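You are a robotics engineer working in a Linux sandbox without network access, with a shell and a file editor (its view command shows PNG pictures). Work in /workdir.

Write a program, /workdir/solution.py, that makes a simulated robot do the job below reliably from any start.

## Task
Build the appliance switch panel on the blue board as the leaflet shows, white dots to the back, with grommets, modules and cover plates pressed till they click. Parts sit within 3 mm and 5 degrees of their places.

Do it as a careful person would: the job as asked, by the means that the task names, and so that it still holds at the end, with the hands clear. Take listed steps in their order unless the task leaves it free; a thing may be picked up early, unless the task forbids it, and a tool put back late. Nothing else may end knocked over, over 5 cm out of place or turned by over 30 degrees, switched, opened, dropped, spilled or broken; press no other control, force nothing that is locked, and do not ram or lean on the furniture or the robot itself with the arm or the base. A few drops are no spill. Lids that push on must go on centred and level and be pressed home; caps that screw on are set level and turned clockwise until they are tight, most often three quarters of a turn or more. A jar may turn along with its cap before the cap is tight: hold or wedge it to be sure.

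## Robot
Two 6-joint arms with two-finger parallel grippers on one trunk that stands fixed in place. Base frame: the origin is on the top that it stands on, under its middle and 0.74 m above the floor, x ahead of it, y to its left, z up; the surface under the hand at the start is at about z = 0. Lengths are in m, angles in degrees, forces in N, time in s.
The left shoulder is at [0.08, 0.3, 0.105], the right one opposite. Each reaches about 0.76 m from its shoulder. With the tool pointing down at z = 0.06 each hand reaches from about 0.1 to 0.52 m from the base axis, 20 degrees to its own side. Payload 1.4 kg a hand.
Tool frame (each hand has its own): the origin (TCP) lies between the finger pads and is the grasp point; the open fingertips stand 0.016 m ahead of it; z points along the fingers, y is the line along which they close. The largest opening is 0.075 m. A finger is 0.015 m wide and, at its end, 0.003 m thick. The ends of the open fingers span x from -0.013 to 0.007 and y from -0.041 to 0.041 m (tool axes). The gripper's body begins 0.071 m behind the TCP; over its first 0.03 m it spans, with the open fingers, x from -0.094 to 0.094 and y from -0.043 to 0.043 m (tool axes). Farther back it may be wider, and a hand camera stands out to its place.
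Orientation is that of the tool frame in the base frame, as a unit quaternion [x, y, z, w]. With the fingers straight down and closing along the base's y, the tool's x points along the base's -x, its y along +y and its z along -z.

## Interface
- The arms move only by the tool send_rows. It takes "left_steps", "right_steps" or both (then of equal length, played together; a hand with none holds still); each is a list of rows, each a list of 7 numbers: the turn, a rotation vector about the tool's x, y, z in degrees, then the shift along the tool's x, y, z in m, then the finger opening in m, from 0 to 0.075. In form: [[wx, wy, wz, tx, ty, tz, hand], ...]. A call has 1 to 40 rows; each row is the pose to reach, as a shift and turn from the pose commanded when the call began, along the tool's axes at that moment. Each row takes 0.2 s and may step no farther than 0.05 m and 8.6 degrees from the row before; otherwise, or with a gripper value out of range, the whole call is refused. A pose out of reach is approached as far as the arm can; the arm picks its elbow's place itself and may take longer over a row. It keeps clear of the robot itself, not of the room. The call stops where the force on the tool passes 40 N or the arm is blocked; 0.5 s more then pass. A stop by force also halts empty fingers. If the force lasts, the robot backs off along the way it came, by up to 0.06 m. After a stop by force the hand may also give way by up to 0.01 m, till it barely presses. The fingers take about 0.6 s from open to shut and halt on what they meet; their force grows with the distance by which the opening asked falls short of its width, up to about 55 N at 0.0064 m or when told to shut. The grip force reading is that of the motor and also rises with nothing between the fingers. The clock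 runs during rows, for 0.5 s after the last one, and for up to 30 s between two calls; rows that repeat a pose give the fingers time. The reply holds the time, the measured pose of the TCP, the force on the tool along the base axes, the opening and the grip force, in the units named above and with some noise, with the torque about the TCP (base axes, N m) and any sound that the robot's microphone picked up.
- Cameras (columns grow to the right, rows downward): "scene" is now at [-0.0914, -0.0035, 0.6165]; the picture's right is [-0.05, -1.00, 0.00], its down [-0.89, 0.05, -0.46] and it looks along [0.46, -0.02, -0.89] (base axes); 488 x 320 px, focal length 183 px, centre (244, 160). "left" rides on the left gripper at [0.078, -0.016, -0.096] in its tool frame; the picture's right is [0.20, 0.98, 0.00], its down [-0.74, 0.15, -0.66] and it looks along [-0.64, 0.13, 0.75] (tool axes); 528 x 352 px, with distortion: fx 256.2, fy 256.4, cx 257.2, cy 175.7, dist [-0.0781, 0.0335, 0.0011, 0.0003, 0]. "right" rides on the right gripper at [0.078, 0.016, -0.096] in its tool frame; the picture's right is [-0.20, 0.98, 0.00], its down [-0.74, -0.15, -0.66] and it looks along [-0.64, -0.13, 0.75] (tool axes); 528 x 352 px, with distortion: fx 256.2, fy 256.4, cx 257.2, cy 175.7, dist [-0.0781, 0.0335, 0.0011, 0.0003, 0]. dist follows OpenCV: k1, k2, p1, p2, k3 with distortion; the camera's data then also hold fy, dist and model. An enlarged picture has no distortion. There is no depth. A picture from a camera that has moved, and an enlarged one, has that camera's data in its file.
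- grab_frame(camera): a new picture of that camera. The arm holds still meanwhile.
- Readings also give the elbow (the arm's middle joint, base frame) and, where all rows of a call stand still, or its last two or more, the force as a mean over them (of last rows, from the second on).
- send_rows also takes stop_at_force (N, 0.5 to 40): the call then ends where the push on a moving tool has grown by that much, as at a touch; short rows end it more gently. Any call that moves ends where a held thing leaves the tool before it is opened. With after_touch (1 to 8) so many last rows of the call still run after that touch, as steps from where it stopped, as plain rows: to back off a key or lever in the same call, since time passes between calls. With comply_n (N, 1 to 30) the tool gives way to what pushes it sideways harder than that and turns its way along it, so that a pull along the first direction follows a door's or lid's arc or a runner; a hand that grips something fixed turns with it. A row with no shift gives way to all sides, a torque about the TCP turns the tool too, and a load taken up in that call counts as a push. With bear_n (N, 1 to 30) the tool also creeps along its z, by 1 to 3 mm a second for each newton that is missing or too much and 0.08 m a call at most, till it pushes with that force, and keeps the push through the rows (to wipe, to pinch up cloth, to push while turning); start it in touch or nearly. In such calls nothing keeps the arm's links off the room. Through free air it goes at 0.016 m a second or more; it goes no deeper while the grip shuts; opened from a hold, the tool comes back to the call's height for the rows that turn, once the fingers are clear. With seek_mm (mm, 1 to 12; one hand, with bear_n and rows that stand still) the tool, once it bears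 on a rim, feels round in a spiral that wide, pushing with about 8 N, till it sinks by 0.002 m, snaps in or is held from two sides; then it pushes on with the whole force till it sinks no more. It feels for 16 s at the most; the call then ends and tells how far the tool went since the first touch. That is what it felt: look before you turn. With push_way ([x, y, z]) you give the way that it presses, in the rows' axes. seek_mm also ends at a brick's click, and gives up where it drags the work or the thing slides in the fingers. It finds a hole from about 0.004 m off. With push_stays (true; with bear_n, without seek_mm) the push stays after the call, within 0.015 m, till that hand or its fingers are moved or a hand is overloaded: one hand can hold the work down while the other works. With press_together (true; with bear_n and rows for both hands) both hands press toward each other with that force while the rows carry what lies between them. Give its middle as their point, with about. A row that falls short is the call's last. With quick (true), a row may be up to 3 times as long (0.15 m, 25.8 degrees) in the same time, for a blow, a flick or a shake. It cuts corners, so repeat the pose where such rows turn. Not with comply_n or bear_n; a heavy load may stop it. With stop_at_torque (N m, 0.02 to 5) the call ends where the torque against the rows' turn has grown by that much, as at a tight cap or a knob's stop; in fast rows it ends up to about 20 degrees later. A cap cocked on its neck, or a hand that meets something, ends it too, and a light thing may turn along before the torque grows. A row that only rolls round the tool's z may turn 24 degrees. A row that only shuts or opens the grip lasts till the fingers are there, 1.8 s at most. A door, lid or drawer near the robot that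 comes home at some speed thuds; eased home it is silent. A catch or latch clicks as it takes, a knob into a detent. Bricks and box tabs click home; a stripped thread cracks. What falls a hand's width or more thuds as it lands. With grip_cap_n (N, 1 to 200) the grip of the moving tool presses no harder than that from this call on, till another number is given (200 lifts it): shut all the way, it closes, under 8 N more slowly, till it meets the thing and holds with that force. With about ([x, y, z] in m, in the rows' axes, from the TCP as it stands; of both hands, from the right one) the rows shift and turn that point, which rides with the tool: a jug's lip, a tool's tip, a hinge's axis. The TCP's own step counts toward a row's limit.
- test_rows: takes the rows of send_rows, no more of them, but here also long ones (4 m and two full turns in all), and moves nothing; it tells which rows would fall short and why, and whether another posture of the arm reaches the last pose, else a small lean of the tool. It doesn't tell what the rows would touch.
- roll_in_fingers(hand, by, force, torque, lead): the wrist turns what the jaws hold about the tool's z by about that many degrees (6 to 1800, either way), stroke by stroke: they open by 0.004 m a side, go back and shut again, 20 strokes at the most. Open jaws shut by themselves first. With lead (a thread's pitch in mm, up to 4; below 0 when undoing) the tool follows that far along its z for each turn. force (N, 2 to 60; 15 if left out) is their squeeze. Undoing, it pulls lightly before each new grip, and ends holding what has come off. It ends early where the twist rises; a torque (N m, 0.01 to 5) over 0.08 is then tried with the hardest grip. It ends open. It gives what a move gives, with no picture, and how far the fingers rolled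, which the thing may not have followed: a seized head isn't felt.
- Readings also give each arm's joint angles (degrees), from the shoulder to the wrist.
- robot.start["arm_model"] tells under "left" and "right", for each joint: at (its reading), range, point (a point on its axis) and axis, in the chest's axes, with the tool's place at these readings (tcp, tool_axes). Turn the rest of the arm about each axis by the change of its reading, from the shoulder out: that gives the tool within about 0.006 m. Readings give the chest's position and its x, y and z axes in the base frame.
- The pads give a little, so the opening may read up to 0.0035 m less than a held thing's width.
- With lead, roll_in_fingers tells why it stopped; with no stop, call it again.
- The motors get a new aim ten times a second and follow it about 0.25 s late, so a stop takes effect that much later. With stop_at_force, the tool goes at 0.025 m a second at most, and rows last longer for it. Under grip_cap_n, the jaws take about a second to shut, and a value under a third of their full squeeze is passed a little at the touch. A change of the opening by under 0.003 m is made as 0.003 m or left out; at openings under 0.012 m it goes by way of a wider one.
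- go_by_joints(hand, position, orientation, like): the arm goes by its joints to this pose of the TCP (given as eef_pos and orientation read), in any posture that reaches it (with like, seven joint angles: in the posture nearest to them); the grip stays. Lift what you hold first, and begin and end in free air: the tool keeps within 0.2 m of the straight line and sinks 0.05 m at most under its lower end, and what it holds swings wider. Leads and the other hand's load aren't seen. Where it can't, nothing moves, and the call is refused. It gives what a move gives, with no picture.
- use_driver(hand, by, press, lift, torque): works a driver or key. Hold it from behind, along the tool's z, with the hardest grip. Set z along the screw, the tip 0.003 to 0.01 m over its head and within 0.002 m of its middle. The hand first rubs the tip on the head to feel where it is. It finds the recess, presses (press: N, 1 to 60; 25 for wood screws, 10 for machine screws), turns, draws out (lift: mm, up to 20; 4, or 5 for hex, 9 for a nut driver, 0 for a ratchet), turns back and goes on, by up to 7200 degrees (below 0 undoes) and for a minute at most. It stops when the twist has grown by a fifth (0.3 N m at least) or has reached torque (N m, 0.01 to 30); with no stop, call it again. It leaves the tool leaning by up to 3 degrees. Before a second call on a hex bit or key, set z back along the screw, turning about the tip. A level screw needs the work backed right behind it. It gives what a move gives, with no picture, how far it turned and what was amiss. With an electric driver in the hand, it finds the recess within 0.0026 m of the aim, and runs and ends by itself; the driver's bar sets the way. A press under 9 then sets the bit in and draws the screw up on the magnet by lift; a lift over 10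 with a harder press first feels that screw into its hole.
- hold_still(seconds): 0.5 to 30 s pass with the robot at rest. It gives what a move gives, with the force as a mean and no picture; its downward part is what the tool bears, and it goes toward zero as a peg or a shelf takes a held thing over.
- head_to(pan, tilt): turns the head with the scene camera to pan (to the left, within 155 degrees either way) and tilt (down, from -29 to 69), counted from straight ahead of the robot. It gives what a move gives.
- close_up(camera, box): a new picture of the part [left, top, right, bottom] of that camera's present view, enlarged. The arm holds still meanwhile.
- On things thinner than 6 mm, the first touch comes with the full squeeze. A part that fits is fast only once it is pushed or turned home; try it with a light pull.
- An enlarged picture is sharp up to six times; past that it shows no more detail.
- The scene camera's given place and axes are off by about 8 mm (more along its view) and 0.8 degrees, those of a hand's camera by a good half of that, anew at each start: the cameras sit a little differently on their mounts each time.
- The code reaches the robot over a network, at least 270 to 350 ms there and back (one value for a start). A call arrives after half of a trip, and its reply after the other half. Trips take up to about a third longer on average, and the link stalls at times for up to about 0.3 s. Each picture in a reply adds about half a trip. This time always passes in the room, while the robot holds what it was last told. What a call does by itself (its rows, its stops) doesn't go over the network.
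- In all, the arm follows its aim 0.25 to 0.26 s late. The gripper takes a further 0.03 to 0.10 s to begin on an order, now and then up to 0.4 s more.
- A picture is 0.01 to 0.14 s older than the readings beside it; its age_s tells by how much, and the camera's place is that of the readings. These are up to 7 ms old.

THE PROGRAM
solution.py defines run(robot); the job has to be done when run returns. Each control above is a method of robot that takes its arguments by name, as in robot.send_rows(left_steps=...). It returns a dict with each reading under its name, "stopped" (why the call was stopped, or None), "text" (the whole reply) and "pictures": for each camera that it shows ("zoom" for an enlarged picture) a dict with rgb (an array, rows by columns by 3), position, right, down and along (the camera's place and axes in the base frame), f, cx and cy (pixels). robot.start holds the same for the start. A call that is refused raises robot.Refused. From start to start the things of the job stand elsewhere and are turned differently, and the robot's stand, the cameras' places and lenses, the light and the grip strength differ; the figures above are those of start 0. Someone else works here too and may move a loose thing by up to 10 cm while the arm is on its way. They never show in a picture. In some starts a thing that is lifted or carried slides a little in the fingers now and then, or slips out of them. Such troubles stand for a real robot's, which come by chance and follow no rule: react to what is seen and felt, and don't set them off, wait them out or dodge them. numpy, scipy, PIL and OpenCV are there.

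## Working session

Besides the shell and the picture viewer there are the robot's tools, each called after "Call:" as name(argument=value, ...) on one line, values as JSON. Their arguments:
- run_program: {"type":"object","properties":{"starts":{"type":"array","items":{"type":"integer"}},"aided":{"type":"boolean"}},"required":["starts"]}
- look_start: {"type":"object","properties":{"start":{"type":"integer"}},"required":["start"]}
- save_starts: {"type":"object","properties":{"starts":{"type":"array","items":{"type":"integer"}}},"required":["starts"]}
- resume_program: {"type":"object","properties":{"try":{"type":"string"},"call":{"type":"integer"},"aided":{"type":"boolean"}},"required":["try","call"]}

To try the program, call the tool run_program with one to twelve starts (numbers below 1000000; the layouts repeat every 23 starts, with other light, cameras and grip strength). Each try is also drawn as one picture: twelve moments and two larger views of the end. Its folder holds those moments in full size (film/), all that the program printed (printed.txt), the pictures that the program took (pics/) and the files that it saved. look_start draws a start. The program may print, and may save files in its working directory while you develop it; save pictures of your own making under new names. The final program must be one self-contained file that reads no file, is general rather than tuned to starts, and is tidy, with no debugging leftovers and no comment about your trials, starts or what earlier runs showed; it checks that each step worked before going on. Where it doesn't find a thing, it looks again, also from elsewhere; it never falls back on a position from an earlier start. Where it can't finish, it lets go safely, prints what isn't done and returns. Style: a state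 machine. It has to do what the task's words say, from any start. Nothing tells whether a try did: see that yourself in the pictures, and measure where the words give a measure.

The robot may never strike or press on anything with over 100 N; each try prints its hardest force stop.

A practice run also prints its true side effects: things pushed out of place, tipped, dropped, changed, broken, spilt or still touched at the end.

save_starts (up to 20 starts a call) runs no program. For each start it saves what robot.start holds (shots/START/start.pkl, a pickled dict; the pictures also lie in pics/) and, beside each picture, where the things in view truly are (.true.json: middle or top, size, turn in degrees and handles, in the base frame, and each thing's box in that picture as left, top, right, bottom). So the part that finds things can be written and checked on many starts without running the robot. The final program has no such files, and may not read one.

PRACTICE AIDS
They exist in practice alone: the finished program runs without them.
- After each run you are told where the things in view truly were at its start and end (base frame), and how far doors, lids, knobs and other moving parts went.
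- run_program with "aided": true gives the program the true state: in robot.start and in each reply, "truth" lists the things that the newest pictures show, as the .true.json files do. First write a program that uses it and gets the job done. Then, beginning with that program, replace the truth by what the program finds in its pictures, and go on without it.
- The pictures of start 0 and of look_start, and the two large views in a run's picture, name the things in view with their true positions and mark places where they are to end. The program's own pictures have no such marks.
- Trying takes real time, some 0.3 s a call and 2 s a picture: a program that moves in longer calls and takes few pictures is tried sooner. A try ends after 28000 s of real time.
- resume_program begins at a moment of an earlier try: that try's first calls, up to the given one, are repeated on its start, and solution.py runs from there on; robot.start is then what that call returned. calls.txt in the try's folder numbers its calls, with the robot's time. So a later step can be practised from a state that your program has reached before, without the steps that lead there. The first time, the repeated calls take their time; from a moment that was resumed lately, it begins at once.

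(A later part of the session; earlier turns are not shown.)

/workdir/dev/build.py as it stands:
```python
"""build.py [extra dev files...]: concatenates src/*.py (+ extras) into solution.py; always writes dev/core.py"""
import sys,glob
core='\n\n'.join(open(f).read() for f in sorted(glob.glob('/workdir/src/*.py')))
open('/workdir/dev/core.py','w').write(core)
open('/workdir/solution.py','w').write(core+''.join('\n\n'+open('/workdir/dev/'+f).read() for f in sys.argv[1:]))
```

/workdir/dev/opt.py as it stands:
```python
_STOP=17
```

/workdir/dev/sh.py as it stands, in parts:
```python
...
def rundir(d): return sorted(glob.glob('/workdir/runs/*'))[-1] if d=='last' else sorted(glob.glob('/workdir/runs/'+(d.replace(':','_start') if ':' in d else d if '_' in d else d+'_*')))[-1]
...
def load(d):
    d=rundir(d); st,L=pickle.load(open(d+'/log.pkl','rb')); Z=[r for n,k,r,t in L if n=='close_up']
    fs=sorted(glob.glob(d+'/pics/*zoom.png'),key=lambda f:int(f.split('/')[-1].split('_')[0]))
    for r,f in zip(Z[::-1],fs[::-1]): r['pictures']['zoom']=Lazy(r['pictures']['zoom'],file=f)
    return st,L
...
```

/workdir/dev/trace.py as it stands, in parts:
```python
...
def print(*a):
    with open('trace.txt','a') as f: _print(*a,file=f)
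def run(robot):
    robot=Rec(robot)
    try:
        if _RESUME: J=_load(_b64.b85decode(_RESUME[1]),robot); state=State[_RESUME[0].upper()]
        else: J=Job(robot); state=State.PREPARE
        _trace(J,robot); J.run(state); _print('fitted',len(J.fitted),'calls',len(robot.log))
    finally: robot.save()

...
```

```bash
cd /workdir/dev; export OMP_NUM_THREADS=1; cat drop2.py | cut -c1-240; ls -la ../runs/037_start117/solution.py; for r in ../runs/0[23]*; do grep -l "^_RESUME=" $r/solution.py 2>/dev/null; done | xargs grep -h "^_RESUME=(" | cut -c1-80 | head -3; ls *.sh ../*.sh 2>/dev/null; grep -ln "b85encode" *.py
```

```text
_DROPS=5
def _meddle(J,robot):
    seed=int(abs(robot.start['right_joint angles'][1])*10+abs(robot.start['head pan, tilt'][0])*100); rng=np.random.default_rng(seed)
    steps={int(rng.choice(g)) for g in ([0,1,2,3],[4,5,6,7],[8,9,10,11],[12,13,14],[15,16])}
    if _RESUME: steps={s for s in steps if s>len(J.fitted)}
    def carry(f=J.carry):
        n=len(J.fitted)
        if n in steps and J.plan.on_board:
            steps.discard(n); a=J.arm; k=J.part.kind
            up,on=J.planner.route(J.hand_at(k.hover-k.seat),0,J.part); a.travel(up,20); u=rng.uniform(.05,1.0); j0=a.joints
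            a.travel([j0+(on[0]-j0)*u],20)
            a.asked=J.plan.grip.width+12; a.send([a.aim]*2+[a.aim@shift(*rng.normal(size=2)*4,0)]); a.grip(0)
            raise Setback('DROP %s'%J.part.middle.round())
        return f()
    J.carry=carry
-rw-r--r-- 1 agent agent 108143 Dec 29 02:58 ../runs/037_start117/solution.py
```

```bash
cd /workdir/dev; export OMP_NUM_THREADS=1; cat > res.py <<'E'
"""res.py RUN call stop [meddle]: builds solution.py to resume from that checkpoint"""
import sys,pickle,base64,subprocess
from sh import rundir
C=pickle.load(open(rundir(sys.argv[1])+'/chk.pkl','rb')); key=[k for k in C if k[0]==int(sys.argv[2])][-1]
open('res_data.py','w').write('_STOP=%s\n_RESUME=(%r,%r)\n'%(sys.argv[3],key[1],base64.b85encode(C[key])))
subprocess.run(['python3','build.py','rec.py','res_data.py','trace.py']+sys.argv[4:]); print(key)
E
python3 res.py 042:161 462 2
```

```text
(462, 'choose')
```

Call:
resume_program(try="042_start161", call=462)

```text
start 161: the program ran to its end; ended at 599 s after 127 calls; force stops 0; side effects: none; picture: runs/043_start161/film.png
truly, at the start (base frame, m): blue mounting board middle [0.323, -0.138, 0.033], turned -93.0 degrees; grid yoke middle [0.131, 0.005, 0.004], turned -109.0 degrees; grid yoke middle [0.287, 0.116, 0.004], turned -114.0 degrees; brown fuse carrier middle [0.158, -0.27, 0.011], turned -90.0 degrees; black fuse carrier middle [0.151, -0.201, 0.011], turned -94.0 degrees; red fuse carrier middle [0.227, -0.284, 0.011], turned -89.0 degrees; brass cover plate middle [0.406, 0.078, 0.008], turned -84.0 degrees; cable grommet middle [0.5, -0.19, 0.008], turned -88.0 degrees; brass cover plate middle [0.496, 0.121, 0.008], turned -90.0 degrees; red switch module middle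 [0.401, -0.344, 0.019], turned -95.0 degrees; green switch module middle [0.293, -0.283, 0.019], turned -110.0 degrees; blue switch module middle [0.475, -0.418, 0.019], turned -118.0 degrees; yellow switch module middle [0.286, -0.397, 0.019], turned -88.0 degrees; grey blank module middle [0.405, -0.278, 0.018], turned -84.0 degrees; white fuse module middle [0.336, -0.347, 0.018], turned -92.0 degrees; white fuse module middle [0.373, -0.428, 0.018], turned -101.0 degrees
truly, at the end (base frame, m): blue mounting board middle [0.323, -0.138, 0.033], turned -93.0 degrees; grid yoke middle [0.131, 0.005, 0.004], turned -109.0 degrees; grid yoke middle [0.287, 0.116, 0.004], turned -114.0 degrees; brown fuse carrier middle [0.158, -0.27, 0.011], turned -90.0 degrees; black fuse carrier middle [0.151, -0.201, 0.011], turned -94.0 degrees; red fuse carrier middle [0.227, -0.284, 0.011], turned -89.0 degrees; cable grommet middle [0.283, -0.136, 0.026], turned 179.0 degrees; brass cover plate middle [0.406, 0.078, 0.008], turned -84.0 degrees; cable grommet middle [0.363, -0.14, 0.026], turned -117.0 degrees; brass cover plate middle [0.496, 0.121, 0.008], turned -90.0 degrees; red switch module middle [0.401, -0.344, 0.019], turned -95.0 degrees; green switch module middle [0.293, -0.283, 0.019], turned -110.0 degrees; blue switch module middle [0.475, -0.418, 0.019], turned -118.0 degrees; yellow switch module middle [0.286, -0.397, 0.019], turned -88.0 degrees; grey blank module middle [0.405, -0.278, 0.018], turned -84.0 degrees; white fuse module middle [0.336, -0.347, 0.018], turned -92.0 degrees
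fitted 2 calls 127
```

```bash
cd /workdir; cut -c1-200 runs/043_start161/trace.txt; cd dev; cat ev.py | cut -c1-200
```

```text
[0 t403] choose 
[0 t403] hunt 
L7 2.54 t180 @282,-527,7
L15 2.61 t180 @282,-527,7
[16 t428] search 
   missing []
[16 t428] choose 
[43 t442] approach black grommet at [ 283. -527.   15.] side -30 lean 135 RELAY FALLEN t180 w27 pick45 put30 ->t105 [ 208. -480.]
[52 t468] grasp 
[56 t473] carry open 24.0 in hand [-0.46 -0.59  0.23  0.6  -0.27 -1.09]
[60 t481] set_down 
[67 t492] search 
   missing []
[67 t492] choose 
[67 t492] hunt 
L75 2.57 t0 @222,-479,7
L83 2.56 t0 2.36 t18 @221,-479,7
[85 t515] search 
   missing []
[85 t515] choose 
[85 t515] approach black grommet at [ 222. -480.    0.] side 119 lean 0
[93 t537] grasp 
[96 t542] carry open 26.1 in hand [ 0.07  0.27 -0.12  0.44 -0.28 -1.71]
[100 t552] align 
     100 [ 0.16 -0.19 -0.39  0.93 -0.08 51.41] F [ 1.2 -0.3  1.3] [0.85 0.86]
     102 [-0.11  0.15  0.05 -0.33 -1.15 19.4 ] F [ 0.8 -0.4  0.8] [0.84 0.84]
     109 [-0.11  0.03 -0.02  0.54  0.37 10.97] F [ 0.1 -1.  -1.3] [0.82 0.85]
[110 t565] insert 
     114 [ 0.07 -0.17  0.24  0.04 -0.39  1.52] F [-0.2 -1.3  1.5] [0.84 0.88]
[115 t573] press 
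   >> 120 heard: snap
[122 t587] release F [22]
[125 t594] check 
[125 t594] finish 
Not done: the steel yoke in the back box.
Not done: the steel yoke in the front box.
Not done: the red switch in the back box.
Not done: the green switch in the back box.
Not done: the blue switch in the back box.
Not done: the yellow switch in the back box.
Not done: the grey blank in the front box.
Not done: the white fuse in the front box.
Not done: the white fuse in the front box.
Not done: the white fuse in the front box.
Not done: the brown carrier in the front box.
Not done: the black carrier in the front box.
Not done: the red carrier in the front box.
Not done: the brass cover in the back box.
Not done: the brass cover in the front box.
"""ev.py run [starts]: only the unusual lines"""
import sys,subprocess,glob,re
ss=sys.argv[2:] or sorted((d.split('start')[1] for d in glob.glob(f'/workdir/runs/{sys.argv[1]}_*')),key=int)
for s in ss:
    print('==',s); n=0
    for l in subprocess.run(['python3','brief.py',f'{sys.argv[1]}:{s}'],capture_output=True,text=True).stdout.split('\n'):
        l=re.sub(r'<>> \d+ stopped in row \d+ \(right hand\): the held thing left the tool>(?! <)','',l)
        if '<' in l or 'RELAY' in l and 'cover' not in l or 'LEFT' in l:
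            l=re.sub(r'c\(o\d+ x0.0 z0.0 r0\)|\d+:rec |\d+:sea ?|\(right hand\)|>> |in row \d+ ','',l); l=re.sub(r'<(\w+): the arm was stopped on its way \(.*?\)>',r'<\1 stop>',l).replace('the held th
            n+=1
            if n<8: print(re.sub(r' +',' ',l)[:420])
```

```bash
cd /workdir/dev; export OMP_NUM_THREADS=1; python3 ev.py 042 130 131 138 152 153 154 162 141 142 143 144 2>&1 | cut -c1-170 | head -150
```

```text
== 130
702 brown carrier at [ 140. -266. -0.] side -90 lean 29 RELAY c(o18 x0.0 z0.5 r1) 722:set 
963 red carrier at [ 143. -313. -0.] side -165 lean 37 RELAY 979:set 
995 red carrier at [ 269. -359. 0.] c(o28 x-0.3 z0.4 r1) 1017:ali... 1022:ins (0.3 -1.5 12.6) <INSERT: the red carrier has jammed> 1032:ali... 1038:ins (-0.6 -0.1 0.5) F4
1050 brass cover at [410. 63. -0.] lean 11 c(o58 x0.5 z0.5 r0) 1071:ali... 1076:ins (0.9 0.4 7.2) <INSERT: the brass cover has jammed> 1092:ali... 1099:ins (0.1 0.2 1.2) 
1161 brass cover at [271. 90. 0.] c(o58 x0.1 z0.0 r0) 1186:ali... 1194:ins (-0.9 -0.8 8.9) <INSERT: the brass cover has jammed> 1207:ali.... 1220:ins (-0.5 0.0 0.7) SNAP 
== 131
189 steel yoke at [256. 115. 0.] lean 6 c(o49 x-0.5 z-0.7 r0) 207:ali. <223 stopped : LEFT-TOOL> <CARRY stop> <RECOVER: the steel yoke has slipped out> 225:hun <L232 1.78
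244 steel yoke at [ 289. -122. 54.] side -90 RELAY FALLEN t1 w15 pick1 put0 ->t0 [ 210. -480.] c(o15 x-0.2 z-1.3 r0) 258:set 268:hun <L276 2.13 t1 @208,-480,3> <L285 2.09
898 brown carrier at [ 132. -360. -0.] side -90 lean 37 RELAY c(o18 x-0.1 z-0.0 r0) 915:set 
1110 brass cover at [391. 115. -1.] lean 18 c(o58 x0.1 z-1.2 r0) 1130:ali... 1136:ins (1.1 0.6 7.1) <INSERT: the brass cover has jammed> 1152:ali... 1157:ins (0.6 0.2 0.7
== 138
307 black grommet at [ 119. -364. 0.] side -45 lean 37 RELAY c(o25 x0.6 z-0.4 r1) 321:set 
754 white fuse at [ 324. -486. 0.] side 180 lean 10 c(o35 x-0.8 z-0.3 r1) 773:ali... 783:ins (0.5 0.2 1.9) SNAP F20 <799 OOR: row 1 (row 1: the arm can't take that pose f
969 brown carrier at [ 152. -266. -0.] side -120 lean 37 RELAY <GRASP: the brown carrier is not where it was> <missing ['brown carrier']> 990:set 
== 152
 0:pre <missing ['steel yoke']>
171 steel yoke at [140. 3. 0.] c(o49 x0.7 z0.4 r0) 189:ali... 194:ins (0.2 -0.4 0.2) F5 (0.0 -0.0 -0.2) 208:hun <L215 1.63 t0 @275,89,3> <L222 -> <L230 1.45 t75 @288,-259
280 red switch at [ 435. -358. 0.] side 180 lean 10 c(o35 x-0.3 z0.7 r0) 300:ali... 307:ins (-0.1 0.2 1.2) SNAP F20 <327 OOR: row 1 (row 1: the arm can't take that pose f
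786 black carrier at [ 122. -242. 0.] side -90 lean 19 RELAY c(o18 x-0.0 z-0.6 r0) 802:set 
== 153
133 black grommet at [ 479. -204. -0.] <APPROACH: the black grommet is not where it was> 
718 brown carrier at [ 138. -264. -0.] side -90 lean 29 RELAY c(o18 x-0.2 z0.3 r0) 736:set 
907 red carrier at [ 141. -311. -0.] side -165 lean 37 RELAY c(o32 x-0.4 z-0.6 r0) 925:set 
== 154
837 brown carrier at [ 132. -360. -0.] side -90 lean 37 RELAY <APPROACH: the brown carrier is not where it was> 
1056 brass cover at [390. 116. -0.] lean 18 c(o58 x-0.8 z-1.0 r0) 1074:ali... 1081:ins (1.2 0.5 7.1) <INSERT: the brass cover has jammed> 1098:ali.... 1116:ins (0.1 -0.1 
== 162
866 red carrier at [ 149. -282. -0.] side -90 lean 19 RELAY c(o18 x0.1 z-0.6 r1) 883:set 
== 141
250 steel yoke at [ 93. -15. 0.] side -90 RELAY c(o15 x-0.3 z0.1 r0) 266:set 
946 brass cover at [ 390. -329. 0.] c(o58 x-0.3 z-0.6 r0) 964:ali... 970:ins (1.3 0.9 11.1) <INSERT: the brass cover has jammed> 982:ali... 988:ins (-0.1 -0.2 1.0) SNAP F
== 142
== 143
995 brass cover at [506. 89. -0.] side -90 lean 29 RELAY c(o20 x-1.0 z-0.2 r1) <1013 stopped : LEFT-TOOL> <CARRY stop> <RECOVER: the brass cover has slipped out> 1015:hun
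== 144
774 brass cover at [331. 91. 0.] lean 6 c(o58 x-0.8 z-0.0 r0) 796:ali... 802:ins (1.1 0.0 11.1) <INSERT: the brass cover has jammed> 816:ali... 822:ins (-0.5 0.0 0.7) SNA
```

```bash
cd /workdir; for s in 138 152; do echo == $s; grep -n -B4 -A8 "take that pose" runs/042_start$s/trace.txt | cut -c1-260; done; grep -n -A22 "208 t" runs/042_start152/trace.txt | cut -c1-200 | head -50; grep -A28 "\[995 t" runs/042_start143/trace.txt | cut -c1-200 | tail -27
```

```text
== 138
162-     792 [ 0.47 -0.43 -0.04  0.5   0.17  1.93] F [-0.1  0.5  1.9] [0.87 0.93 0.93]
163-[793 t901] press 
164-   >> 797 heard: snap
165-[799 t914] release F [20]
166:   >> 799 right hand out of reach, approached as far as the arm can: row 1 (row 1: the arm can't take that pose from this posture; short by 0.0 m and 3.0 degrees)
167-[803 t921] check 
168-[803 t921] choose 
169-[803 t921] approach white fuse at [ 369. -421.    0.] side 0 lean 0
170-[819 t944] grasp 
171-[823 t949] carry open 35.1 in hand [ 0.14  0.36  0.38 -0.64 -0.08 -0.93]
172-[827 t957] align 
173-     827 [-0.06  0.36 -0.32  0.35 -1.59 46.43] F [ 1.2  0.  -0.3] [0.82 0.93 0.9 ]
174-     829 [ 0.02 -0.16  0.31 -0.65  1.67 32.75] F [0.5 0.  0.1] [0.83 0.92 0.89]
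== 152
78-     320 [ 0.02 -0.12  0.16 -0.11  0.2   1.17] F [-0.2  0.8  2.8] [0.78 0.89 0.83]
79-[321 t487] press 
80-   >> 325 heard: snap
81-[327 t502] release F [20]
82:   >> 327 right hand out of reach, approached as far as the arm can: row 1 (row 1: the arm can't take that pose from this posture; short by 0.0 m and 3.0 degrees)
83-[332 t511] check 
84-[332 t511] choose 
85-[332 t511] approach green switch at [ 289. -285.   -0.] side 0 lean 0
86-[340 t523] grasp 
87-[344 t529] carry open 35.0 in hand [ 0.14  0.23 -0.02  0.81 -0.23  0.33]
88-[348 t536] align 
89-     348 [-0.29 -0.47 -0.13  1.07 -2.18 47.12] F [ 0.  -0.1 -0.8] [0.86 0.9  0.75]
90-     350 [-0.2   0.28 -0.2  -0.55 -0.22 33.19] F [1.4 0.8 0.9] [0.86 0.89 0.75]
46:[208 t294] choose 
47:[208 t294] hunt 
48-L215 1.63 t0 @275,89,3
49-L222 -
50-L230 1.45 t75 @288,-259,22
51-L237 1.71 t1 @275,90,2
52-L245 2.04 t0 @275,88,4
53-[247 t366] search 
54-   missing []
55-[247 t366] choose 
56-[247 t366] approach steel yoke at [276.  89.   0.] side 0 lean 0
57-[255 t390] grasp 
58-[258 t394] carry open 49.3 in hand [ 0.07 -0.1   0.23 -0.33 -0.1  -0.35]
59-[262 t402] align 
60-     262 [ 0.08  0.02 -0.22 -1.68  2.17 23.33] F [ 0.6  1.1 -0.1] [0.71 0.78]
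61-     264 [ 0.06 -0.11  0.29 -0.02  0.37 22.6 ] F [1.5 1.5 0. ] [0.66 0.78]
62-     266 [ 0.08 -0.12  0.17 -0.33 -0.14 15.13] F [ 0.7  0.7 -0.7] [0.69 0.76]
63-[267 t407] insert 
64-     273 [-0.01 -0.08  0.02  0.4   0.44 -0.14] F [-0.9 -0.4  1.8] [0.68 0.74]
65-[274 t417] press 
66-[276 t421] release F [5]
67-[279 t426] check 
68-     279 [ 0.21  0.2  -0.06 -0.06  0.34 -0.49] F [-0.4 -0.1  0.6] [0.69 0.75]
69-[280 t426] choose 
[1011 t1366] carry open 20.2 in hand [-0.54 -0.38 -0.47 -0.96 -1.35 -0.2 ]
   >> 1013 stopped in row 5 (right hand): the held thing left the tool; the commanded pose is now the measured one
CARRY: the arm was stopped on its way (stopped in row 5 (right hand): the held thing left the tool; the commanded pose is now the measured one)
[1014 t1370] recover 
RECOVER: the brass cover has slipped out
[1015 t1372] search 
   missing []
[1015 t1372] choose 
[1015 t1372] hunt 
L1022 1.93 t1 @454,90,7
L1030 2.32 t0 2.13 t7 @455,89,8
[1032 t1396] search 
   missing []
[1032 t1396] choose 
[1037 t1415] approach brass cover at [455.  90.   0.] side -90 lean 11 RELAY
[1051 t1437] grasp 
[1055 t1443] carry open 20.2 in hand [-0.32 -0.05 -0.   -0.57 -0.29 -0.19]
[1059 t1449] set_down 
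[1066 t1460] search 
   missing []
[1066 t1460] choose 
[1066 t1460] approach brass cover at [330.  89.   0.] side 0 lean 6
[1083 t1483] grasp 
[1086 t1487] choose 
[1087 t1487] carry open 58.2 in hand [0. 0. 0. 0. 0. 0.]
[1091 t1495] set_down 
[1106 t1517] search 
```

```bash
cd /workdir; export OMP_NUM_THREADS=1; cp -r src src_v10; python3 dev/build.py rec.py opt.py trace.py; python3 -c "import solution"
```

```text
(no output)
```

Call:
run_program(starts=[161,184,145,146,147,148,149,150,151,155,156,157])

```text
start 161: the program ran to its end; ended at 1565 s after 1254 calls; force stops 0; side effects: none; picture: runs/044_start161/film.png
truly, at the start (base frame, m): blue mounting board middle [0.323, -0.138, 0.033], turned -93.0 degrees; grid yoke middle [0.131, 0.005, 0.004], turned -109.0 degrees; grid yoke middle [0.287, 0.116, 0.004], turned -114.0 degrees; brown fuse carrier middle [0.158, -0.27, 0.011], turned -90.0 degrees; black fuse carrier middle [0.151, -0.201, 0.011], turned -94.0 degrees; red fuse carrier middle [0.227, -0.284, 0.011], turned -89.0 degrees; brass cover plate middle [0.406, 0.078, 0.008], turned -84.0 degrees; cable grommet middle [0.5, -0.19, 0.008], turned -88.0 degrees; brass cover plate middle [0.496, 0.121, 0.008], turned -90.0 degrees; red switch module middle [0.401, -0.344, 0.019], turned -95.0 degrees; green switch module middle [0.293, -0.283, 0.019], turned -110.0 degrees; blue switch module middle [0.475, -0.418, 0.019], turned -118.0 degrees; yellow switch module middle [0.286, -0.397, 0.019], turned -88.0 degrees; grey blank module middle [0.405, -0.278, 0.018], turned -84.0 degrees; white fuse module middle [0.336, -0.347, 0.018], turned -92.0 degrees; white fuse module middle [0.373, -0.428, 0.018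], turned -101.0 degrees
truly, at the end (base frame, m): blue mounting board middle [0.323, -0.138, 0.033], turned -93.0 degrees; brown fuse carrier middle [0.284, -0.122, 0.078], turned -93.0 degrees; black fuse carrier middle [0.283, -0.15, 0.078], turned -93.0 degrees; red fuse carrier middle [0.281, -0.178, 0.078], turned -92.0 degrees; brass cover plate middle [0.363, -0.14, 0.064], turned -93.0 degrees; brass cover plate middle [0.283, -0.136, 0.064], turned -93.0 degrees; red switch module middle [0.365, -0.098, 0.063], turned -93.0 degrees; green switch module middle [0.364, -0.126, 0.063], turned -93.0 degrees; blue switch module middle [0.362, -0.154, 0.063], turned -93.0 degrees; yellow switch module middle [0.361, -0.182, 0.063], turned -93.0 degrees; grey blank module middle [0.285, -0.094, 0.062], turned -92.0 degrees; white fuse module middle [0.284, -0.122, 0.062], turned -92.0 degrees; white fuse module middle [0.281, -0.178, 0.062], turned -93.0 degrees; white fuse module middle [0.282, -0.15, 0.062], turned -93.0 degrees; walnut parquet block middle [0.23, 0.3, 0.009], turned -90.0 degrees; black sample frame middle [0.326, 0.54, 0.018], turned -90.0 degrees
fitted 17 calls 1254

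start 184: the program ran to its end; ended at 1546 s after 1280 calls; force stops 0; side effects: none; picture: runs/044_start184/film.png
truly, at the start (base frame, m): blue mounting board middle [0.323, -0.138, 0.033], turned -93.0 degrees; grid yoke middle [0.131, 0.005, 0.004], turned -109.0 degrees; grid yoke middle [0.287, 0.116, 0.004], turned -114.0 degrees; brown fuse carrier middle [0.158, -0.27, 0.011], turned -90.0 degrees; black fuse carrier middle [0.151, -0.201, 0.011], turned -94.0 degrees; red fuse carrier middle [0.227, -0.284, 0.011], turned -89.0 degrees; brass cover plate middle [0.406, 0.078, 0.008], turned -84.0 degrees; cable grommet middle [0.5, -0.19, 0.008], turned -88.0 degrees; brass cover plate middle [0.496, 0.121, 0.008], turned -90.0 degrees; red switch module middle [0.401, -0.344, 0.019], turned -95.0 degrees; green switch module middle [0.293, -0.283, 0.019], turned -110.0 degrees; blue switch module middle [0.475, -0.418, 0.019], turned -118.0 degrees; yellow switch module middle [0.286, -0.397, 0.019], turned -88.0 degrees; grey blank module middle [0.405, -0.278, 0.018], turned -84.0 degrees; white fuse module middle [0.336, -0.347, 0.018], turned -92.0 degrees; white fuse module middle [0.373, -0.428, 0.018], turned -101.0 degrees
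truly, at the end (base frame, m): blue mounting board middle [0.323, -0.138, 0.033], turned -93.0 degrees; brown fuse carrier middle [0.283, -0.122, 0.078], turned -92.0 degrees; black fuse carrier middle [0.282, -0.15, 0.078], turned -93.0 degrees; red fuse carrier middle [0.281, -0.178, 0.078], turned -92.0 degrees; brass cover plate middle [0.363, -0.14, 0.064], turned -93.0 degrees; brass cover plate middle [0.283, -0.136, 0.064], turned -93.0 degrees; red switch module middle [0.365, -0.098, 0.063], turned -93.0 degrees; green switch module middle [0.364, -0.126, 0.063], turned -93.0 degrees; blue switch module middle [0.362, -0.154, 0.063], turned -93.0 degrees; yellow switch module middle [0.361, -0.182, 0.063], turned -93.0 degrees; grey blank module middle [0.285, -0.094, 0.062], turned -93.0 degrees; white fuse module middle [0.284, -0.122, 0.062], turned -93.0 degrees; white fuse module middle [0.281, -0.178, 0.062], turned -93.0 degrees; white fuse module middle [0.282, -0.15, 0.062], turned -93.0 degrees; walnut parquet block middle [0.23, 0.3, 0.009], turned -90.0 degrees; black sample frame middle [0.326, 0.54, 0.018], turned -90.0 degrees
fitted 17 calls 1280

start 145: the program ran to its end; ended at 1270 s after 881 calls; force stops 0; side effects: none; picture: runs/044_start145/film.png
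truly, at the start (base frame, m): blue mounting board middle [0.321, -0.143, 0.033], turned -96.0 degrees; grid yoke middle [0.187, 0.059, 0.004], turned -80.0 degrees; grid yoke middle [0.276, 0.114, 0.004], turned -95.0 degrees; brown fuse carrier middle [0.315, -0.441, 0.011], turned -83.0 degrees; black fuse carrier middle [0.126, -0.19, 0.011], turned -98.0 degrees; red fuse carrier middle [0.235, -0.341, 0.011], turned -90.0 degrees; brass cover plate middle [0.402, 0.061, 0.008], turned -92.0 degrees; cable grommet middle [0.502, -0.27, 0.008], turned -107.0 degrees; brass cover plate middle [0.484, 0.085, 0.008], turned -87.0 degrees; red switch module middle [0.422, -0.328, 0.019], turned -91.0 degrees; green switch module middle [0.309, -0.285, 0.019], turned -90.0 degrees; blue switch module middle [0.484, -0.363, 0.019], turned -88.0 degrees; yellow switch module middle [0.308, -0.398, 0.019], turned -93.0 degrees; grey blank module middle [0.481, -0.208, 0.018], turned -61.0 degrees; white fuse module middle [0.294, -0.34, 0.018], turned -65.0 degrees; white fuse module middle [0.41, -0.38, 0.018], turned -119.0 degrees
truly, at the end (base frame, m): blue mounting board middle [0.321, -0.144, 0.033], turned -96.0 degrees; brown fuse carrier middle [0.283, -0.126, 0.078], turned -95.0 degrees; black fuse carrier middle [0.28, -0.154, 0.078], turned -96.0 degrees; red fuse carrier middle [0.277, -0.181, 0.078], turned -95.0 degrees; brass cover plate middle [0.361, -0.148, 0.064], turned -96.0 degrees; brass cover plate middle [0.282, -0.14, 0.064], turned -96.0 degrees; red switch module middle [0.365, -0.106, 0.063], turned -95.0 degrees; green switch module middle [0.363, -0.134, 0.063], turned -95.0 degrees; blue switch module middle [0.36, -0.161,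 0.063], turned -95.0 degrees; yellow switch module middle [0.357, -0.189, 0.063], turned -95.0 degrees; grey blank module middle [0.286, -0.098, 0.062], turned -95.0 degrees; white fuse module middle [0.28, -0.154, 0.062], turned -96.0 degrees; white fuse module middle [0.277, -0.181, 0.062], turned -96.0 degrees; white fuse module middle [0.283, -0.126, 0.062], turned -96.0 degrees; walnut parquet block middle [0.23, 0.3, 0.009], turned -90.0 degrees; walnut parquet block middle [0.3, 0.3, 0.009], turned -90.0 degrees
fitted 17 calls 881

start 146: the program ran to its end; ended at 1473 s after 1098 calls; force stops 0; side effects: none; picture: runs/044_start146/film.png
truly, at the start (base frame, m): blue mounting board middle [0.328, -0.128, 0.033], turned -95.0 degrees; grid yoke middle [0.148, 0.075, 0.004], turned -61.0 degrees; grid yoke middle [0.294, 0.106, 0.004], turned -111.0 degrees; black fuse carrier middle [0.138, -0.239, 0.011], turned -105.0 degrees; brass cover plate middle [0.396, 0.081, 0.008], turned -90.0 degrees; cable grommet middle [0.473, -0.27, 0.008], turned -87.0 degrees; brass cover plate middle [0.49, 0.075, 0.008], turned -90.0 degrees; red switch module middle [0.386, -0.331, 0.019], turned -94.0 degrees; green switch module middle [0.307, -0.28, 0.019], turned -78.0 degrees; blue switch module middle [0.477, -0.441, 0.019], turned -87.0 degrees; yellow switch module middle [0.307, -0.404, 0.019], turned -84.0 degrees; grey blank module middle [0.387, -0.279, 0.018], turned -89.0 degrees; white fuse module middle [0.303, -0.351, 0.018], turned -86.0 degrees; white fuse module middle [0.496, -0.338, 0.018], turned -76.0 degrees; white fuse module middle [0.396, -0.496, 0.018], turned -120.0 degrees; oak parquet block middle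 [0.37, 0.3, 0.009], turned -90.0 degrees
truly, at the end (base frame, m): blue mounting board middle [0.328, -0.128, 0.033], turned -95.0 degrees; brown fuse carrier middle [0.289, -0.11, 0.078], turned -95.0 degrees; black fuse carrier middle [0.286, -0.138, 0.078], turned -96.0 degrees; red fuse carrier middle [0.284, -0.166, 0.078], turned -94.0 degrees; brass cover plate middle [0.368, -0.132, 0.064], turned -95.0 degrees; brass cover plate middle [0.288, -0.124, 0.064], turned -95.0 degrees; red switch module middle [0.372, -0.09, 0.063], turned -95.0 degrees; green switch module middle [0.369, -0.118, 0.063], turned -95.0 degrees; blue switch module middle [0.366, -0.145, 0.063], turned -95.0 degrees; yellow switch module middle [0.364, -0.173, 0.063], turned -95.0 degrees; grey blank module middle [0.292, -0.082, 0.062], turned -95.0 degrees; white fuse module middle [0.289, -0.11, 0.062], turned -95.0 degrees; white fuse module middle [0.284, -0.166, 0.062], turned -95.0 degrees; white fuse module middle [0.287, -0.138, 0.062], turned -95.0 degrees; walnut parquet block middle [0.23, 0.3, 0.009], turned -90.0 degrees; black sample frame middle [0.326, 0.54, 0.018], turned -90.0 degrees
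fitted 17 calls 1098

start 147: the program ran to its end; ended at 1322 s after 910 calls; force stops 0; side effects: none; picture: runs/044_start147/film.png
truly, at the start (base frame, m): blue mounting board middle [0.284, -0.142, 0.033], turned -85.0 degrees; grid yoke middle [0.171, 0.079, 0.004], turned -108.0 degrees; grid yoke middle [0.281, 0.106, 0.004], turned -93.0 degrees; black fuse carrier middle [0.24, -0.283, 0.011], turned -85.0 degrees; cable grommet middle [0.192, -0.487, 0.008], turned -92.0 degrees; brass cover plate middle [0.406, 0.1, 0.008], turned -97.0 degrees; cable grommet middle [0.433, -0.15, 0.008], turned -90.0 degrees; brass cover plate middle [0.537, 0.079, 0.008], turned -92.0 degrees; red switch module middle [0.419, -0.334, 0.019], turned -73.0 degrees; green switch module middle [0.445, -0.196, 0.019], turned -101.0 degrees; blue switch module middle [0.334, -0.504, 0.019], turned -85.0 degrees; yellow switch module middle [0.318, -0.4, 0.019], turned -95.0 degrees; grey blank module middle [0.379, -0.284, 0.018], turned -89.0 degrees; white fuse module middle [0.305, -0.323, 0.018], turned -93.0 degrees; white fuse module middle [0.399, -0.415, 0.018], turned -96.0 degrees; white fuse module middle [0.29, -0.445, 0.018], turned -87.0 degrees
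truly, at the end (base frame, m): blue mounting board middle [0.284, -0.142, 0.033], turned -85.0 degrees; brown fuse carrier middle [0.243, -0.131, 0.078], turned -85.0 degrees; black fuse carrier middle [0.246, -0.159, 0.078], turned -85.0 degrees; red fuse carrier middle [0.247, -0.186, 0.078], turned -85.0 degrees; brass cover plate middle [0.324, -0.139, 0.064], turned -86.0 degrees; brass cover plate middle [0.244, -0.145, 0.064], turned -86.0 degrees; red switch module middle [0.32, -0.097, 0.063], turned -85.0 degrees; green switch module middle [0.323, -0.125, 0.063], turned -85.0 degrees; blue switch module middle [0.325, -0.153, 0.063], turned -86.0 degrees; yellow switch module middle [0.327, -0.18, 0.063], turned -85.0 degrees; grey blank module middle [0.241, -0.103, 0.062], turned -85.0 degrees; white fuse module middle [0.243, -0.131, 0.062], turned -85.0 degrees; white fuse module middle [0.247, -0.187, 0.062], turned -85.0 degrees; white fuse module middle [0.245, -0.159, 0.062], turned -85.0 degrees; walnut parquet block middle [0.23, 0.3, 0.009], turned -90.0 degrees; black sample frame middle [0.326, 0.54, 0.018], turned -90.0 degrees
fitted 17 calls 910

start 148: the program ran to its end; ended at 1262 s after 958 calls; force stops 0; side effects: none; picture: runs/044_start148/film.png
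truly, at the start (base frame, m): blue mounting board middle [0.342, -0.149, 0.033], turned -90.0 degrees; grid yoke middle [0.18, 0.044, 0.004], turned -71.0 degrees; grid yoke middle [0.278, 0.116, 0.004], turned -84.0 degrees; black fuse carrier middle [0.174, -0.207, 0.011], turned -108.0 degrees; red fuse carrier middle [0.153, -0.276, 0.011], turned -65.0 degrees; cable grommet middle [0.125, -0.442, 0.008], turned -94.0 degrees; brass cover plate middle [0.395, 0.102, 0.008], turned -85.0 degrees; cable grommet middle [0.492, -0.266, 0.008], turned -92.0 degrees; brass cover plate middle [0.487, 0.056, 0.008], turned -97.0 degrees; red switch module middle [0.408, -0.338, 0.019], turned -74.0 degrees; green switch module middle [0.319, -0.294, 0.019], turned -79.0 degrees; blue switch module middle [0.483, -0.379, 0.019], turned -126.0 degrees; yellow switch module middle [0.313, -0.396, 0.019], turned -69.0 degrees; grey blank module middle [0.402, -0.28, 0.018], turned -91.0 degrees; white fuse module middle [0.291, -0.346, 0.018], turned -86.0 degrees; white fuse module middle [0.388, -0.414, 0.018], turned -111.0 degrees
truly, at the end (base frame, m): blue mounting board middle [0.342, -0.149, 0.033], turned -90.0 degrees; brown fuse carrier middle [0.301, -0.135, 0.078], turned -91.0 degrees; black fuse carrier middle [0.301, -0.163, 0.078], turned -91.0 degrees; red fuse carrier middle [0.302, -0.192, 0.078], turned -90.0 degrees; brass cover plate middle [0.382, -0.149, 0.064], turned -90.0 degrees; brass cover plate middle [0.302, -0.149, 0.064], turned -91.0 degrees; red switch module middle [0.382, -0.107, 0.063], turned -90.0 degrees; green switch module middle [0.382, -0.135, 0.063], turned -90.0 degrees; blue switch module middle [0.382, -0.163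, 0.063], turned -90.0 degrees; yellow switch module middle [0.382, -0.191, 0.063], turned -90.0 degrees; grey blank module middle [0.302, -0.107, 0.062], turned -90.0 degrees; white fuse module middle [0.302, -0.135, 0.062], turned -90.0 degrees; white fuse module middle [0.302, -0.191, 0.062], turned -90.0 degrees; white fuse module middle [0.302, -0.163, 0.062], turned -90.0 degrees; walnut parquet block middle [0.23, 0.3, 0.009], turned -90.0 degrees; black sample frame middle [0.326, 0.54, 0.018], turned -90.0 degrees
fitted 17 calls 958

start 149: the program ran to its end; ended at 1173 s after 798 calls; force stops 0; side effects: none; picture: runs/044_start149/film.png
truly, at the start (base frame, m): blue mounting board middle [0.313, -0.134, 0.033], turned -96.0 degrees; grid yoke middle [0.137, 0.044, 0.004], turned -78.0 degrees; grid yoke middle [0.273, 0.084, 0.004], turned -78.0 degrees; black fuse carrier middle [0.148, -0.224, 0.011], turned -65.0 degrees; red fuse carrier middle [0.258, -0.338, 0.011], turned -75.0 degrees; cable grommet middle [0.16, -0.471, 0.008], turned -110.0 degrees; brass cover plate middle [0.393, 0.082, 0.008], turned -99.0 degrees; cable grommet middle [0.415, -0.29, 0.008], turned -121.0 degrees; brass cover plate middle [0.487, 0.021, 0.008], turned -88.0 degrees; red switch module middle [0.418, -0.348, 0.019], turned -84.0 degrees; green switch module middle [0.312, -0.285, 0.019], turned -80.0 degrees; blue switch module middle [0.44, -0.465, 0.019], turned -92.0 degrees; yellow switch module middle [0.303, -0.404, 0.019], turned -91.0 degrees; grey blank module middle [0.498, -0.21, 0.018], turned -72.0 degrees; white fuse module middle [0.314, -0.355, 0.018], turned -95.0 degrees; white fuse module middle [0.374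, -0.422, 0.018], turned -86.0 degrees
truly, at the end (base frame, m): blue mounting board middle [0.313, -0.134, 0.033], turned -96.0 degrees; brown fuse carrier middle [0.275, -0.115, 0.078], turned -96.0 degrees; black fuse carrier middle [0.272, -0.143, 0.078], turned -96.0 degrees; red fuse carrier middle [0.268, -0.171, 0.078], turned -96.0 degrees; brass cover plate middle [0.353, -0.138, 0.064], turned -96.0 degrees; brass cover plate middle [0.273, -0.129, 0.064], turned -97.0 degrees; red switch module middle [0.357, -0.096, 0.063], turned -96.0 degrees; green switch module middle [0.354, -0.124, 0.063], turned -96.0 degrees; blue switch module middle [0.351, -0.152, 0.063], turned -96.0 degrees; yellow switch module middle [0.348, -0.18, 0.063], turned -96.0 degrees; grey blank module middle [0.278, -0.087, 0.062], turned -96.0 degrees; white fuse module middle [0.275, -0.115, 0.062], turned -96.0 degrees; white fuse module middle [0.269, -0.171, 0.062], turned -96.0 degrees; white fuse module middle [0.272, -0.143, 0.062], turned -96.0 degrees; walnut parquet block middle [0.23, 0.3, 0.009], turned -90.0 degrees; black sample frame middle [0.326, 0.54, 0.018], turned -90.0 degrees
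fitted 17 calls 798

start 150: the program ran to its end; ended at 1263 s after 854 calls; force stops 0; side effects: none; picture: runs/044_start150/film.png
truly, at the start (base frame, m): blue mounting board middle [0.308, -0.125, 0.033], turned -93.0 degrees; grid yoke middle [0.157, 0.082, 0.004], turned -70.0 degrees; grid yoke middle [0.308, 0.12, 0.004], turned -97.0 degrees; black fuse carrier middle [0.145, -0.241, 0.011], turned -103.0 degrees; red fuse carrier middle [0.233, -0.264, 0.011], turned -87.0 degrees; cable grommet middle [0.234, -0.327, 0.008], turned -90.0 degrees; brass cover plate middle [0.403, 0.099, 0.008], turned -100.0 degrees; cable grommet middle [0.467, -0.202, 0.008], turned -81.0 degrees; brass cover plate middle [0.496, 0.003, 0.008], turned -91.0 degrees; red switch module middle [0.426, -0.34, 0.019], turned -90.0 degrees; green switch module middle [0.301, -0.288, 0.019], turned -89.0 degrees; blue switch module middle [0.398, -0.472, 0.019], turned -124.0 degrees; yellow switch module middle [0.292, -0.388, 0.019], turned -82.0 degrees; grey blank module middle [0.398, -0.284, 0.018], turned -70.0 degrees; white fuse module middle [0.321, -0.333, 0.018], turned -96.0 degrees; white fuse module middle [0.365, -0.382, 0.018], turned -85.0 degrees
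truly, at the end (base frame, m): blue mounting board middle [0.308, -0.125, 0.033], turned -93.0 degrees; brown fuse carrier middle [0.268, -0.109, 0.078], turned -92.0 degrees; black fuse carrier middle [0.267, -0.137, 0.078], turned -93.0 degrees; red fuse carrier middle [0.265, -0.165, 0.078], turned -92.0 degrees; brass cover plate middle [0.348, -0.127, 0.064], turned -93.0 degrees; brass cover plate middle [0.268, -0.124, 0.064], turned -93.0 degrees; red switch module middle [0.35, -0.085, 0.063], turned -92.0 degrees; green switch module middle [0.348, -0.113, 0.063], turned -92.0 degrees; blue switch module middle [0.347, -0.141, 0.063], turned -92.0 degrees; yellow switch module middle [0.346, -0.169, 0.063], turned -92.0 degrees; grey blank module middle [0.27, -0.082, 0.062], turned -92.0 degrees; white fuse module middle [0.268, -0.11, 0.062], turned -93.0 degrees; white fuse module middle [0.267, -0.137, 0.062], turned -92.0 degrees; white fuse module middle [0.266, -0.165, 0.062], turned -93.0 degrees; walnut parquet block middle [0.23, 0.3, 0.009], turned -90.0 degrees; black sample frame middle [0.326, 0.54, 0.018], turned -90.0 degrees
fitted 17 calls 854

start 151: the program ran to its end; ended at 1249 s after 850 calls; force stops 0; side effects: none; picture: runs/044_start151/film.png
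truly, at the start (base frame, m): blue mounting board middle [0.317, -0.135, 0.033], turned -90.0 degrees; grid yoke middle [0.209, 0.1, 0.004], turned -98.0 degrees; grid yoke middle [0.31, 0.103, 0.004], turned -89.0 degrees; black fuse carrier middle [0.107, -0.158, 0.011], turned -100.0 degrees; cable grommet middle [0.136, -0.431, 0.008], turned -73.0 degrees; brass cover plate middle [0.388, 0.074, 0.008], turned -94.0 degrees; cable grommet middle [0.463, -0.283, 0.008], turned -107.0 degrees; brass cover plate middle [0.563, 0.065, 0.008], turned -103.0 degrees; red switch module middle [0.444, -0.36, 0.019], turned -86.0 degrees; green switch module middle [0.288, -0.276, 0.019], turned -88.0 degrees; yellow switch module middle [0.309, -0.401, 0.019], turned -88.0 degrees; grey blank module middle [0.38, -0.278, 0.018], turned -96.0 degrees; white fuse module middle [0.368, -0.333, 0.018], turned -85.0 degrees; white fuse module middle [0.371, -0.411, 0.018], turned -117.0 degrees; white fuse module middle [0.306, -0.333, 0.018], turned -69.0 degrees; oak parquet block middle [0.37, 0.3, 0.009], turned -90.0 degrees
truly, at the end (base frame, m): blue mounting board middle [0.317, -0.135, 0.033], turned -90.0 degrees; brown fuse carrier middle [0.276, -0.121, 0.078], turned -90.0 degrees; black fuse carrier middle [0.277, -0.149, 0.078], turned -90.0 degrees; red fuse carrier middle [0.277, -0.177, 0.078], turned -90.0 degrees; brass cover plate middle [0.357, -0.136, 0.064], turned -90.0 degrees; brass cover plate middle [0.277, -0.135, 0.064], turned -90.0 degrees; red switch module middle [0.357, -0.094, 0.063], turned -90.0 degrees; green switch module middle [0.357, -0.122, 0.063], turned -89.0 degrees; blue switch module middle [0.357, -0.15, 0.063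], turned -90.0 degrees; yellow switch module middle [0.357, -0.178, 0.063], turned -90.0 degrees; grey blank module middle [0.277, -0.093, 0.062], turned -90.0 degrees; white fuse module middle [0.277, -0.149, 0.062], turned -90.0 degrees; white fuse module middle [0.277, -0.177, 0.062], turned -91.0 degrees; white fuse module middle [0.277, -0.121, 0.062], turned -90.0 degrees; walnut parquet block middle [0.23, 0.3, 0.009], turned -90.0 degrees; black sample frame middle [0.326, 0.54, 0.018], turned -90.0 degrees
fitted 17 calls 850

start 155: the program ran to its end; ended at 1368 s after 936 calls; force stops 0; side effects: none; picture: runs/044_start155/film.png
truly, at the start (base frame, m): blue mounting board middle [0.346, -0.088, 0.033], turned -86.0 degrees; grid yoke middle [0.171, 0.109, 0.004], turned -106.0 degrees; grid yoke middle [0.277, 0.162, 0.004], turned -101.0 degrees; brown fuse carrier middle [0.286, -0.374, 0.011], turned -109.0 degrees; black fuse carrier middle [0.208, -0.24, 0.011], turned -67.0 degrees; red fuse carrier middle [0.119, -0.201, 0.011], turned -80.0 degrees; brass cover plate middle [0.392, 0.16, 0.008], turned -91.0 degrees; cable grommet middle [0.453, -0.241, 0.008], turned -99.0 degrees; brass cover plate middle [0.487, 0.134, 0.008], turned -91.0 degrees; red switch module middle [0.404, -0.298, 0.019], turned -68.0 degrees; green switch module middle [0.296, -0.242, 0.019], turned -80.0 degrees; yellow switch module middle [0.179, -0.299, 0.019], turned -119.0 degrees; grey blank module middle [0.372, -0.237, 0.018], turned -109.0 degrees; white fuse module middle [0.308, -0.302, 0.018], turned -83.0 degrees; white fuse module middle [0.43, -0.375, 0.018], turned -98.0 degrees; white fuse module middle [0.364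, -0.404, 0.018], turned -109.0 degrees
truly, at the end (base frame, m): blue mounting board middle [0.346, -0.088, 0.033], turned -86.0 degrees; brown fuse carrier middle [0.304, -0.077, 0.078], turned -86.0 degrees; black fuse carrier middle [0.307, -0.105, 0.078], turned -86.0 degrees; red fuse carrier middle [0.309, -0.133, 0.078], turned -87.0 degrees; brass cover plate middle [0.385, -0.086, 0.064], turned -86.0 degrees; brass cover plate middle [0.306, -0.091, 0.064], turned -86.0 degrees; red switch module middle [0.383, -0.044, 0.063], turned -87.0 degrees; green switch module middle [0.385, -0.072, 0.063], turned -86.0 degrees; blue switch module middle [0.386, -0.1, 0.063], turned -87.0 degrees; yellow switch module middle [0.388, -0.128, 0.063], turned -86.0 degrees; grey blank module middle [0.303, -0.049, 0.062], turned -86.0 degrees; white fuse module middle [0.305, -0.077, 0.062], turned -86.0 degrees; white fuse module middle [0.308, -0.133, 0.062], turned -87.0 degrees; white fuse module middle [0.306, -0.105, 0.062], turned -86.0 degrees; walnut parquet block middle [0.23, 0.35, 0.009], turned -90.0 degrees; walnut parquet block middle [0.3, 0.35, 0.009], turned -90.0 degrees
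fitted 17 calls 936

start 156: the program ran to its end; ended at 1355 s after 949 calls; force stops 0; side effects: none; picture: runs/044_start156/film.png
truly, at the start (base frame, m): blue mounting board middle [0.312, -0.099, 0.033], turned -86.0 degrees; grid yoke middle [0.126, 0.062, 0.004], turned -87.0 degrees; grid yoke middle [0.231, 0.151, 0.004], turned -86.0 degrees; brown fuse carrier middle [0.345, -0.239, 0.011], turned -90.0 degrees; black fuse carrier middle [0.149, -0.198, 0.011], turned -108.0 degrees; red fuse carrier middle [0.163, -0.272, 0.011], turned -91.0 degrees; brass cover plate middle [0.397, 0.143, 0.008], turned -86.0 degrees; cable grommet middle [0.462, -0.155, 0.008], turned -84.0 degrees; brass cover plate middle [0.49, 0.112, 0.008], turned -95.0 degrees; red switch module middle [0.391, -0.296, 0.019], turned -102.0 degrees; green switch module middle [0.294, -0.242, 0.019], turned -90.0 degrees; blue switch module middle [0.317, -0.455, 0.019], turned -82.0 degrees; yellow switch module middle [0.291, -0.34, 0.019], turned -80.0 degrees; grey blank module middle [0.405, -0.246, 0.018], turned -89.0 degrees; white fuse module middle [0.291, -0.289, 0.018], turned -97.0 degrees; white fuse module middle [0.491, -0.292, 0.018], turned -80.0 degrees
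truly, at the end (base frame, m): blue mounting board middle [0.312, -0.099, 0.033], turned -86.0 degrees; brown fuse carrier middle [0.271, -0.088, 0.078], turned -85.0 degrees; black fuse carrier middle [0.273, -0.116, 0.078], turned -86.0 degrees; red fuse carrier middle [0.275, -0.143, 0.078], turned -85.0 degrees; brass cover plate middle [0.352, -0.096, 0.064], turned -86.0 degrees; brass cover plate middle [0.272, -0.102, 0.064], turned -86.0 degrees; red switch module middle [0.349, -0.054, 0.063], turned -86.0 degrees; green switch module middle [0.351, -0.082, 0.063], turned -86.0 degrees; blue switch module middle [0.353, -0.11, 0.063], turned -85.0 degrees; yellow switch module middle [0.355, -0.137, 0.063], turned -85.0 degrees; grey blank module middle [0.269, -0.06, 0.062], turned -86.0 degrees; white fuse module middle [0.271, -0.088, 0.062], turned -85.0 degrees; white fuse module middle [0.275, -0.144, 0.062], turned -85.0 degrees; white fuse module middle [0.273, -0.116, 0.062], turned -85.0 degrees; walnut parquet block middle [0.23, 0.35, 0.009], turned -90.0 degrees; walnut parquet block middle [0.3, 0.35, 0.009], turned -90.0 degrees
fitted 17 calls 949

start 157: the program ran to its end; ended at 1231 s after 846 calls; force stops 0; side effects: none; picture: runs/044_start157/film.png
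truly, at the start (base frame, m): blue mounting board middle [0.319, -0.219, 0.033], turned -91.0 degrees; grid yoke middle [0.124, -0.097, 0.004], turned -53.0 degrees; grid yoke middle [0.299, -0.011, 0.004], turned -82.0 degrees; brown fuse carrier middle [0.345, -0.555, 0.011], turned -53.0 degrees; black fuse carrier middle [0.251, -0.358, 0.011], turned -103.0 degrees; cable grommet middle [0.277, -0.572, 0.008], turned -120.0 degrees; brass cover plate middle [0.406, 0.013, 0.008], turned -83.0 degrees; cable grommet middle [0.487, -0.398, 0.008], turned -92.0 degrees; brass cover plate middle [0.496, -0.018, 0.008], turned -86.0 degrees; red switch module middle [0.419, -0.438, 0.019], turned -60.0 degrees; green switch module middle [0.311, -0.356, 0.019], turned -92.0 degrees; blue switch module middle [0.443, -0.498, 0.019], turned -94.0 degrees; yellow switch module middle [0.323, -0.505, 0.019], turned -104.0 degrees; grey blank module middle [0.489, -0.27, 0.018], turned -127.0 degrees; white fuse module middle [0.289, -0.447, 0.018], turned -109.0 degrees; white fuse module middle [0.383, -0.497, 0.018], turned -90.0 degrees
truly, at the end (base frame, m): blue mounting board middle [0.319, -0.219, 0.033], turned -91.0 degrees; grid yoke middle [0.359, -0.219, 0.06], turned -91.0 degrees; grid yoke middle [0.279, -0.218, 0.06], turned -91.0 degrees; brown fuse carrier middle [0.279, -0.204, 0.078], turned -90.0 degrees; black fuse carrier middle [0.279, -0.233, 0.078], turned -91.0 degrees; red fuse carrier middle [0.278, -0.26, 0.078], turned -91.0 degrees; brass cover plate middle [0.359, -0.22, 0.064], turned -91.0 degrees; brass cover plate middle [0.279, -0.218, 0.064], turned -91.0 degrees; red switch module middle [0.36, -0.178, 0.063], turned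 -91.0 degrees; green switch module middle [0.359, -0.206, 0.063], turned -91.0 degrees; blue switch module middle [0.359, -0.234, 0.063], turned -91.0 degrees; yellow switch module middle [0.358, -0.262, 0.063], turned -91.0 degrees; grey blank module middle [0.28, -0.176, 0.062], turned -91.0 degrees; white fuse module middle [0.279, -0.204, 0.062], turned -90.0 degrees; white fuse module middle [0.279, -0.232, 0.062], turned -91.0 degrees; white fuse module middle [0.278, -0.26, 0.062], turned -91.0 degrees
fitted 17 calls 846
```

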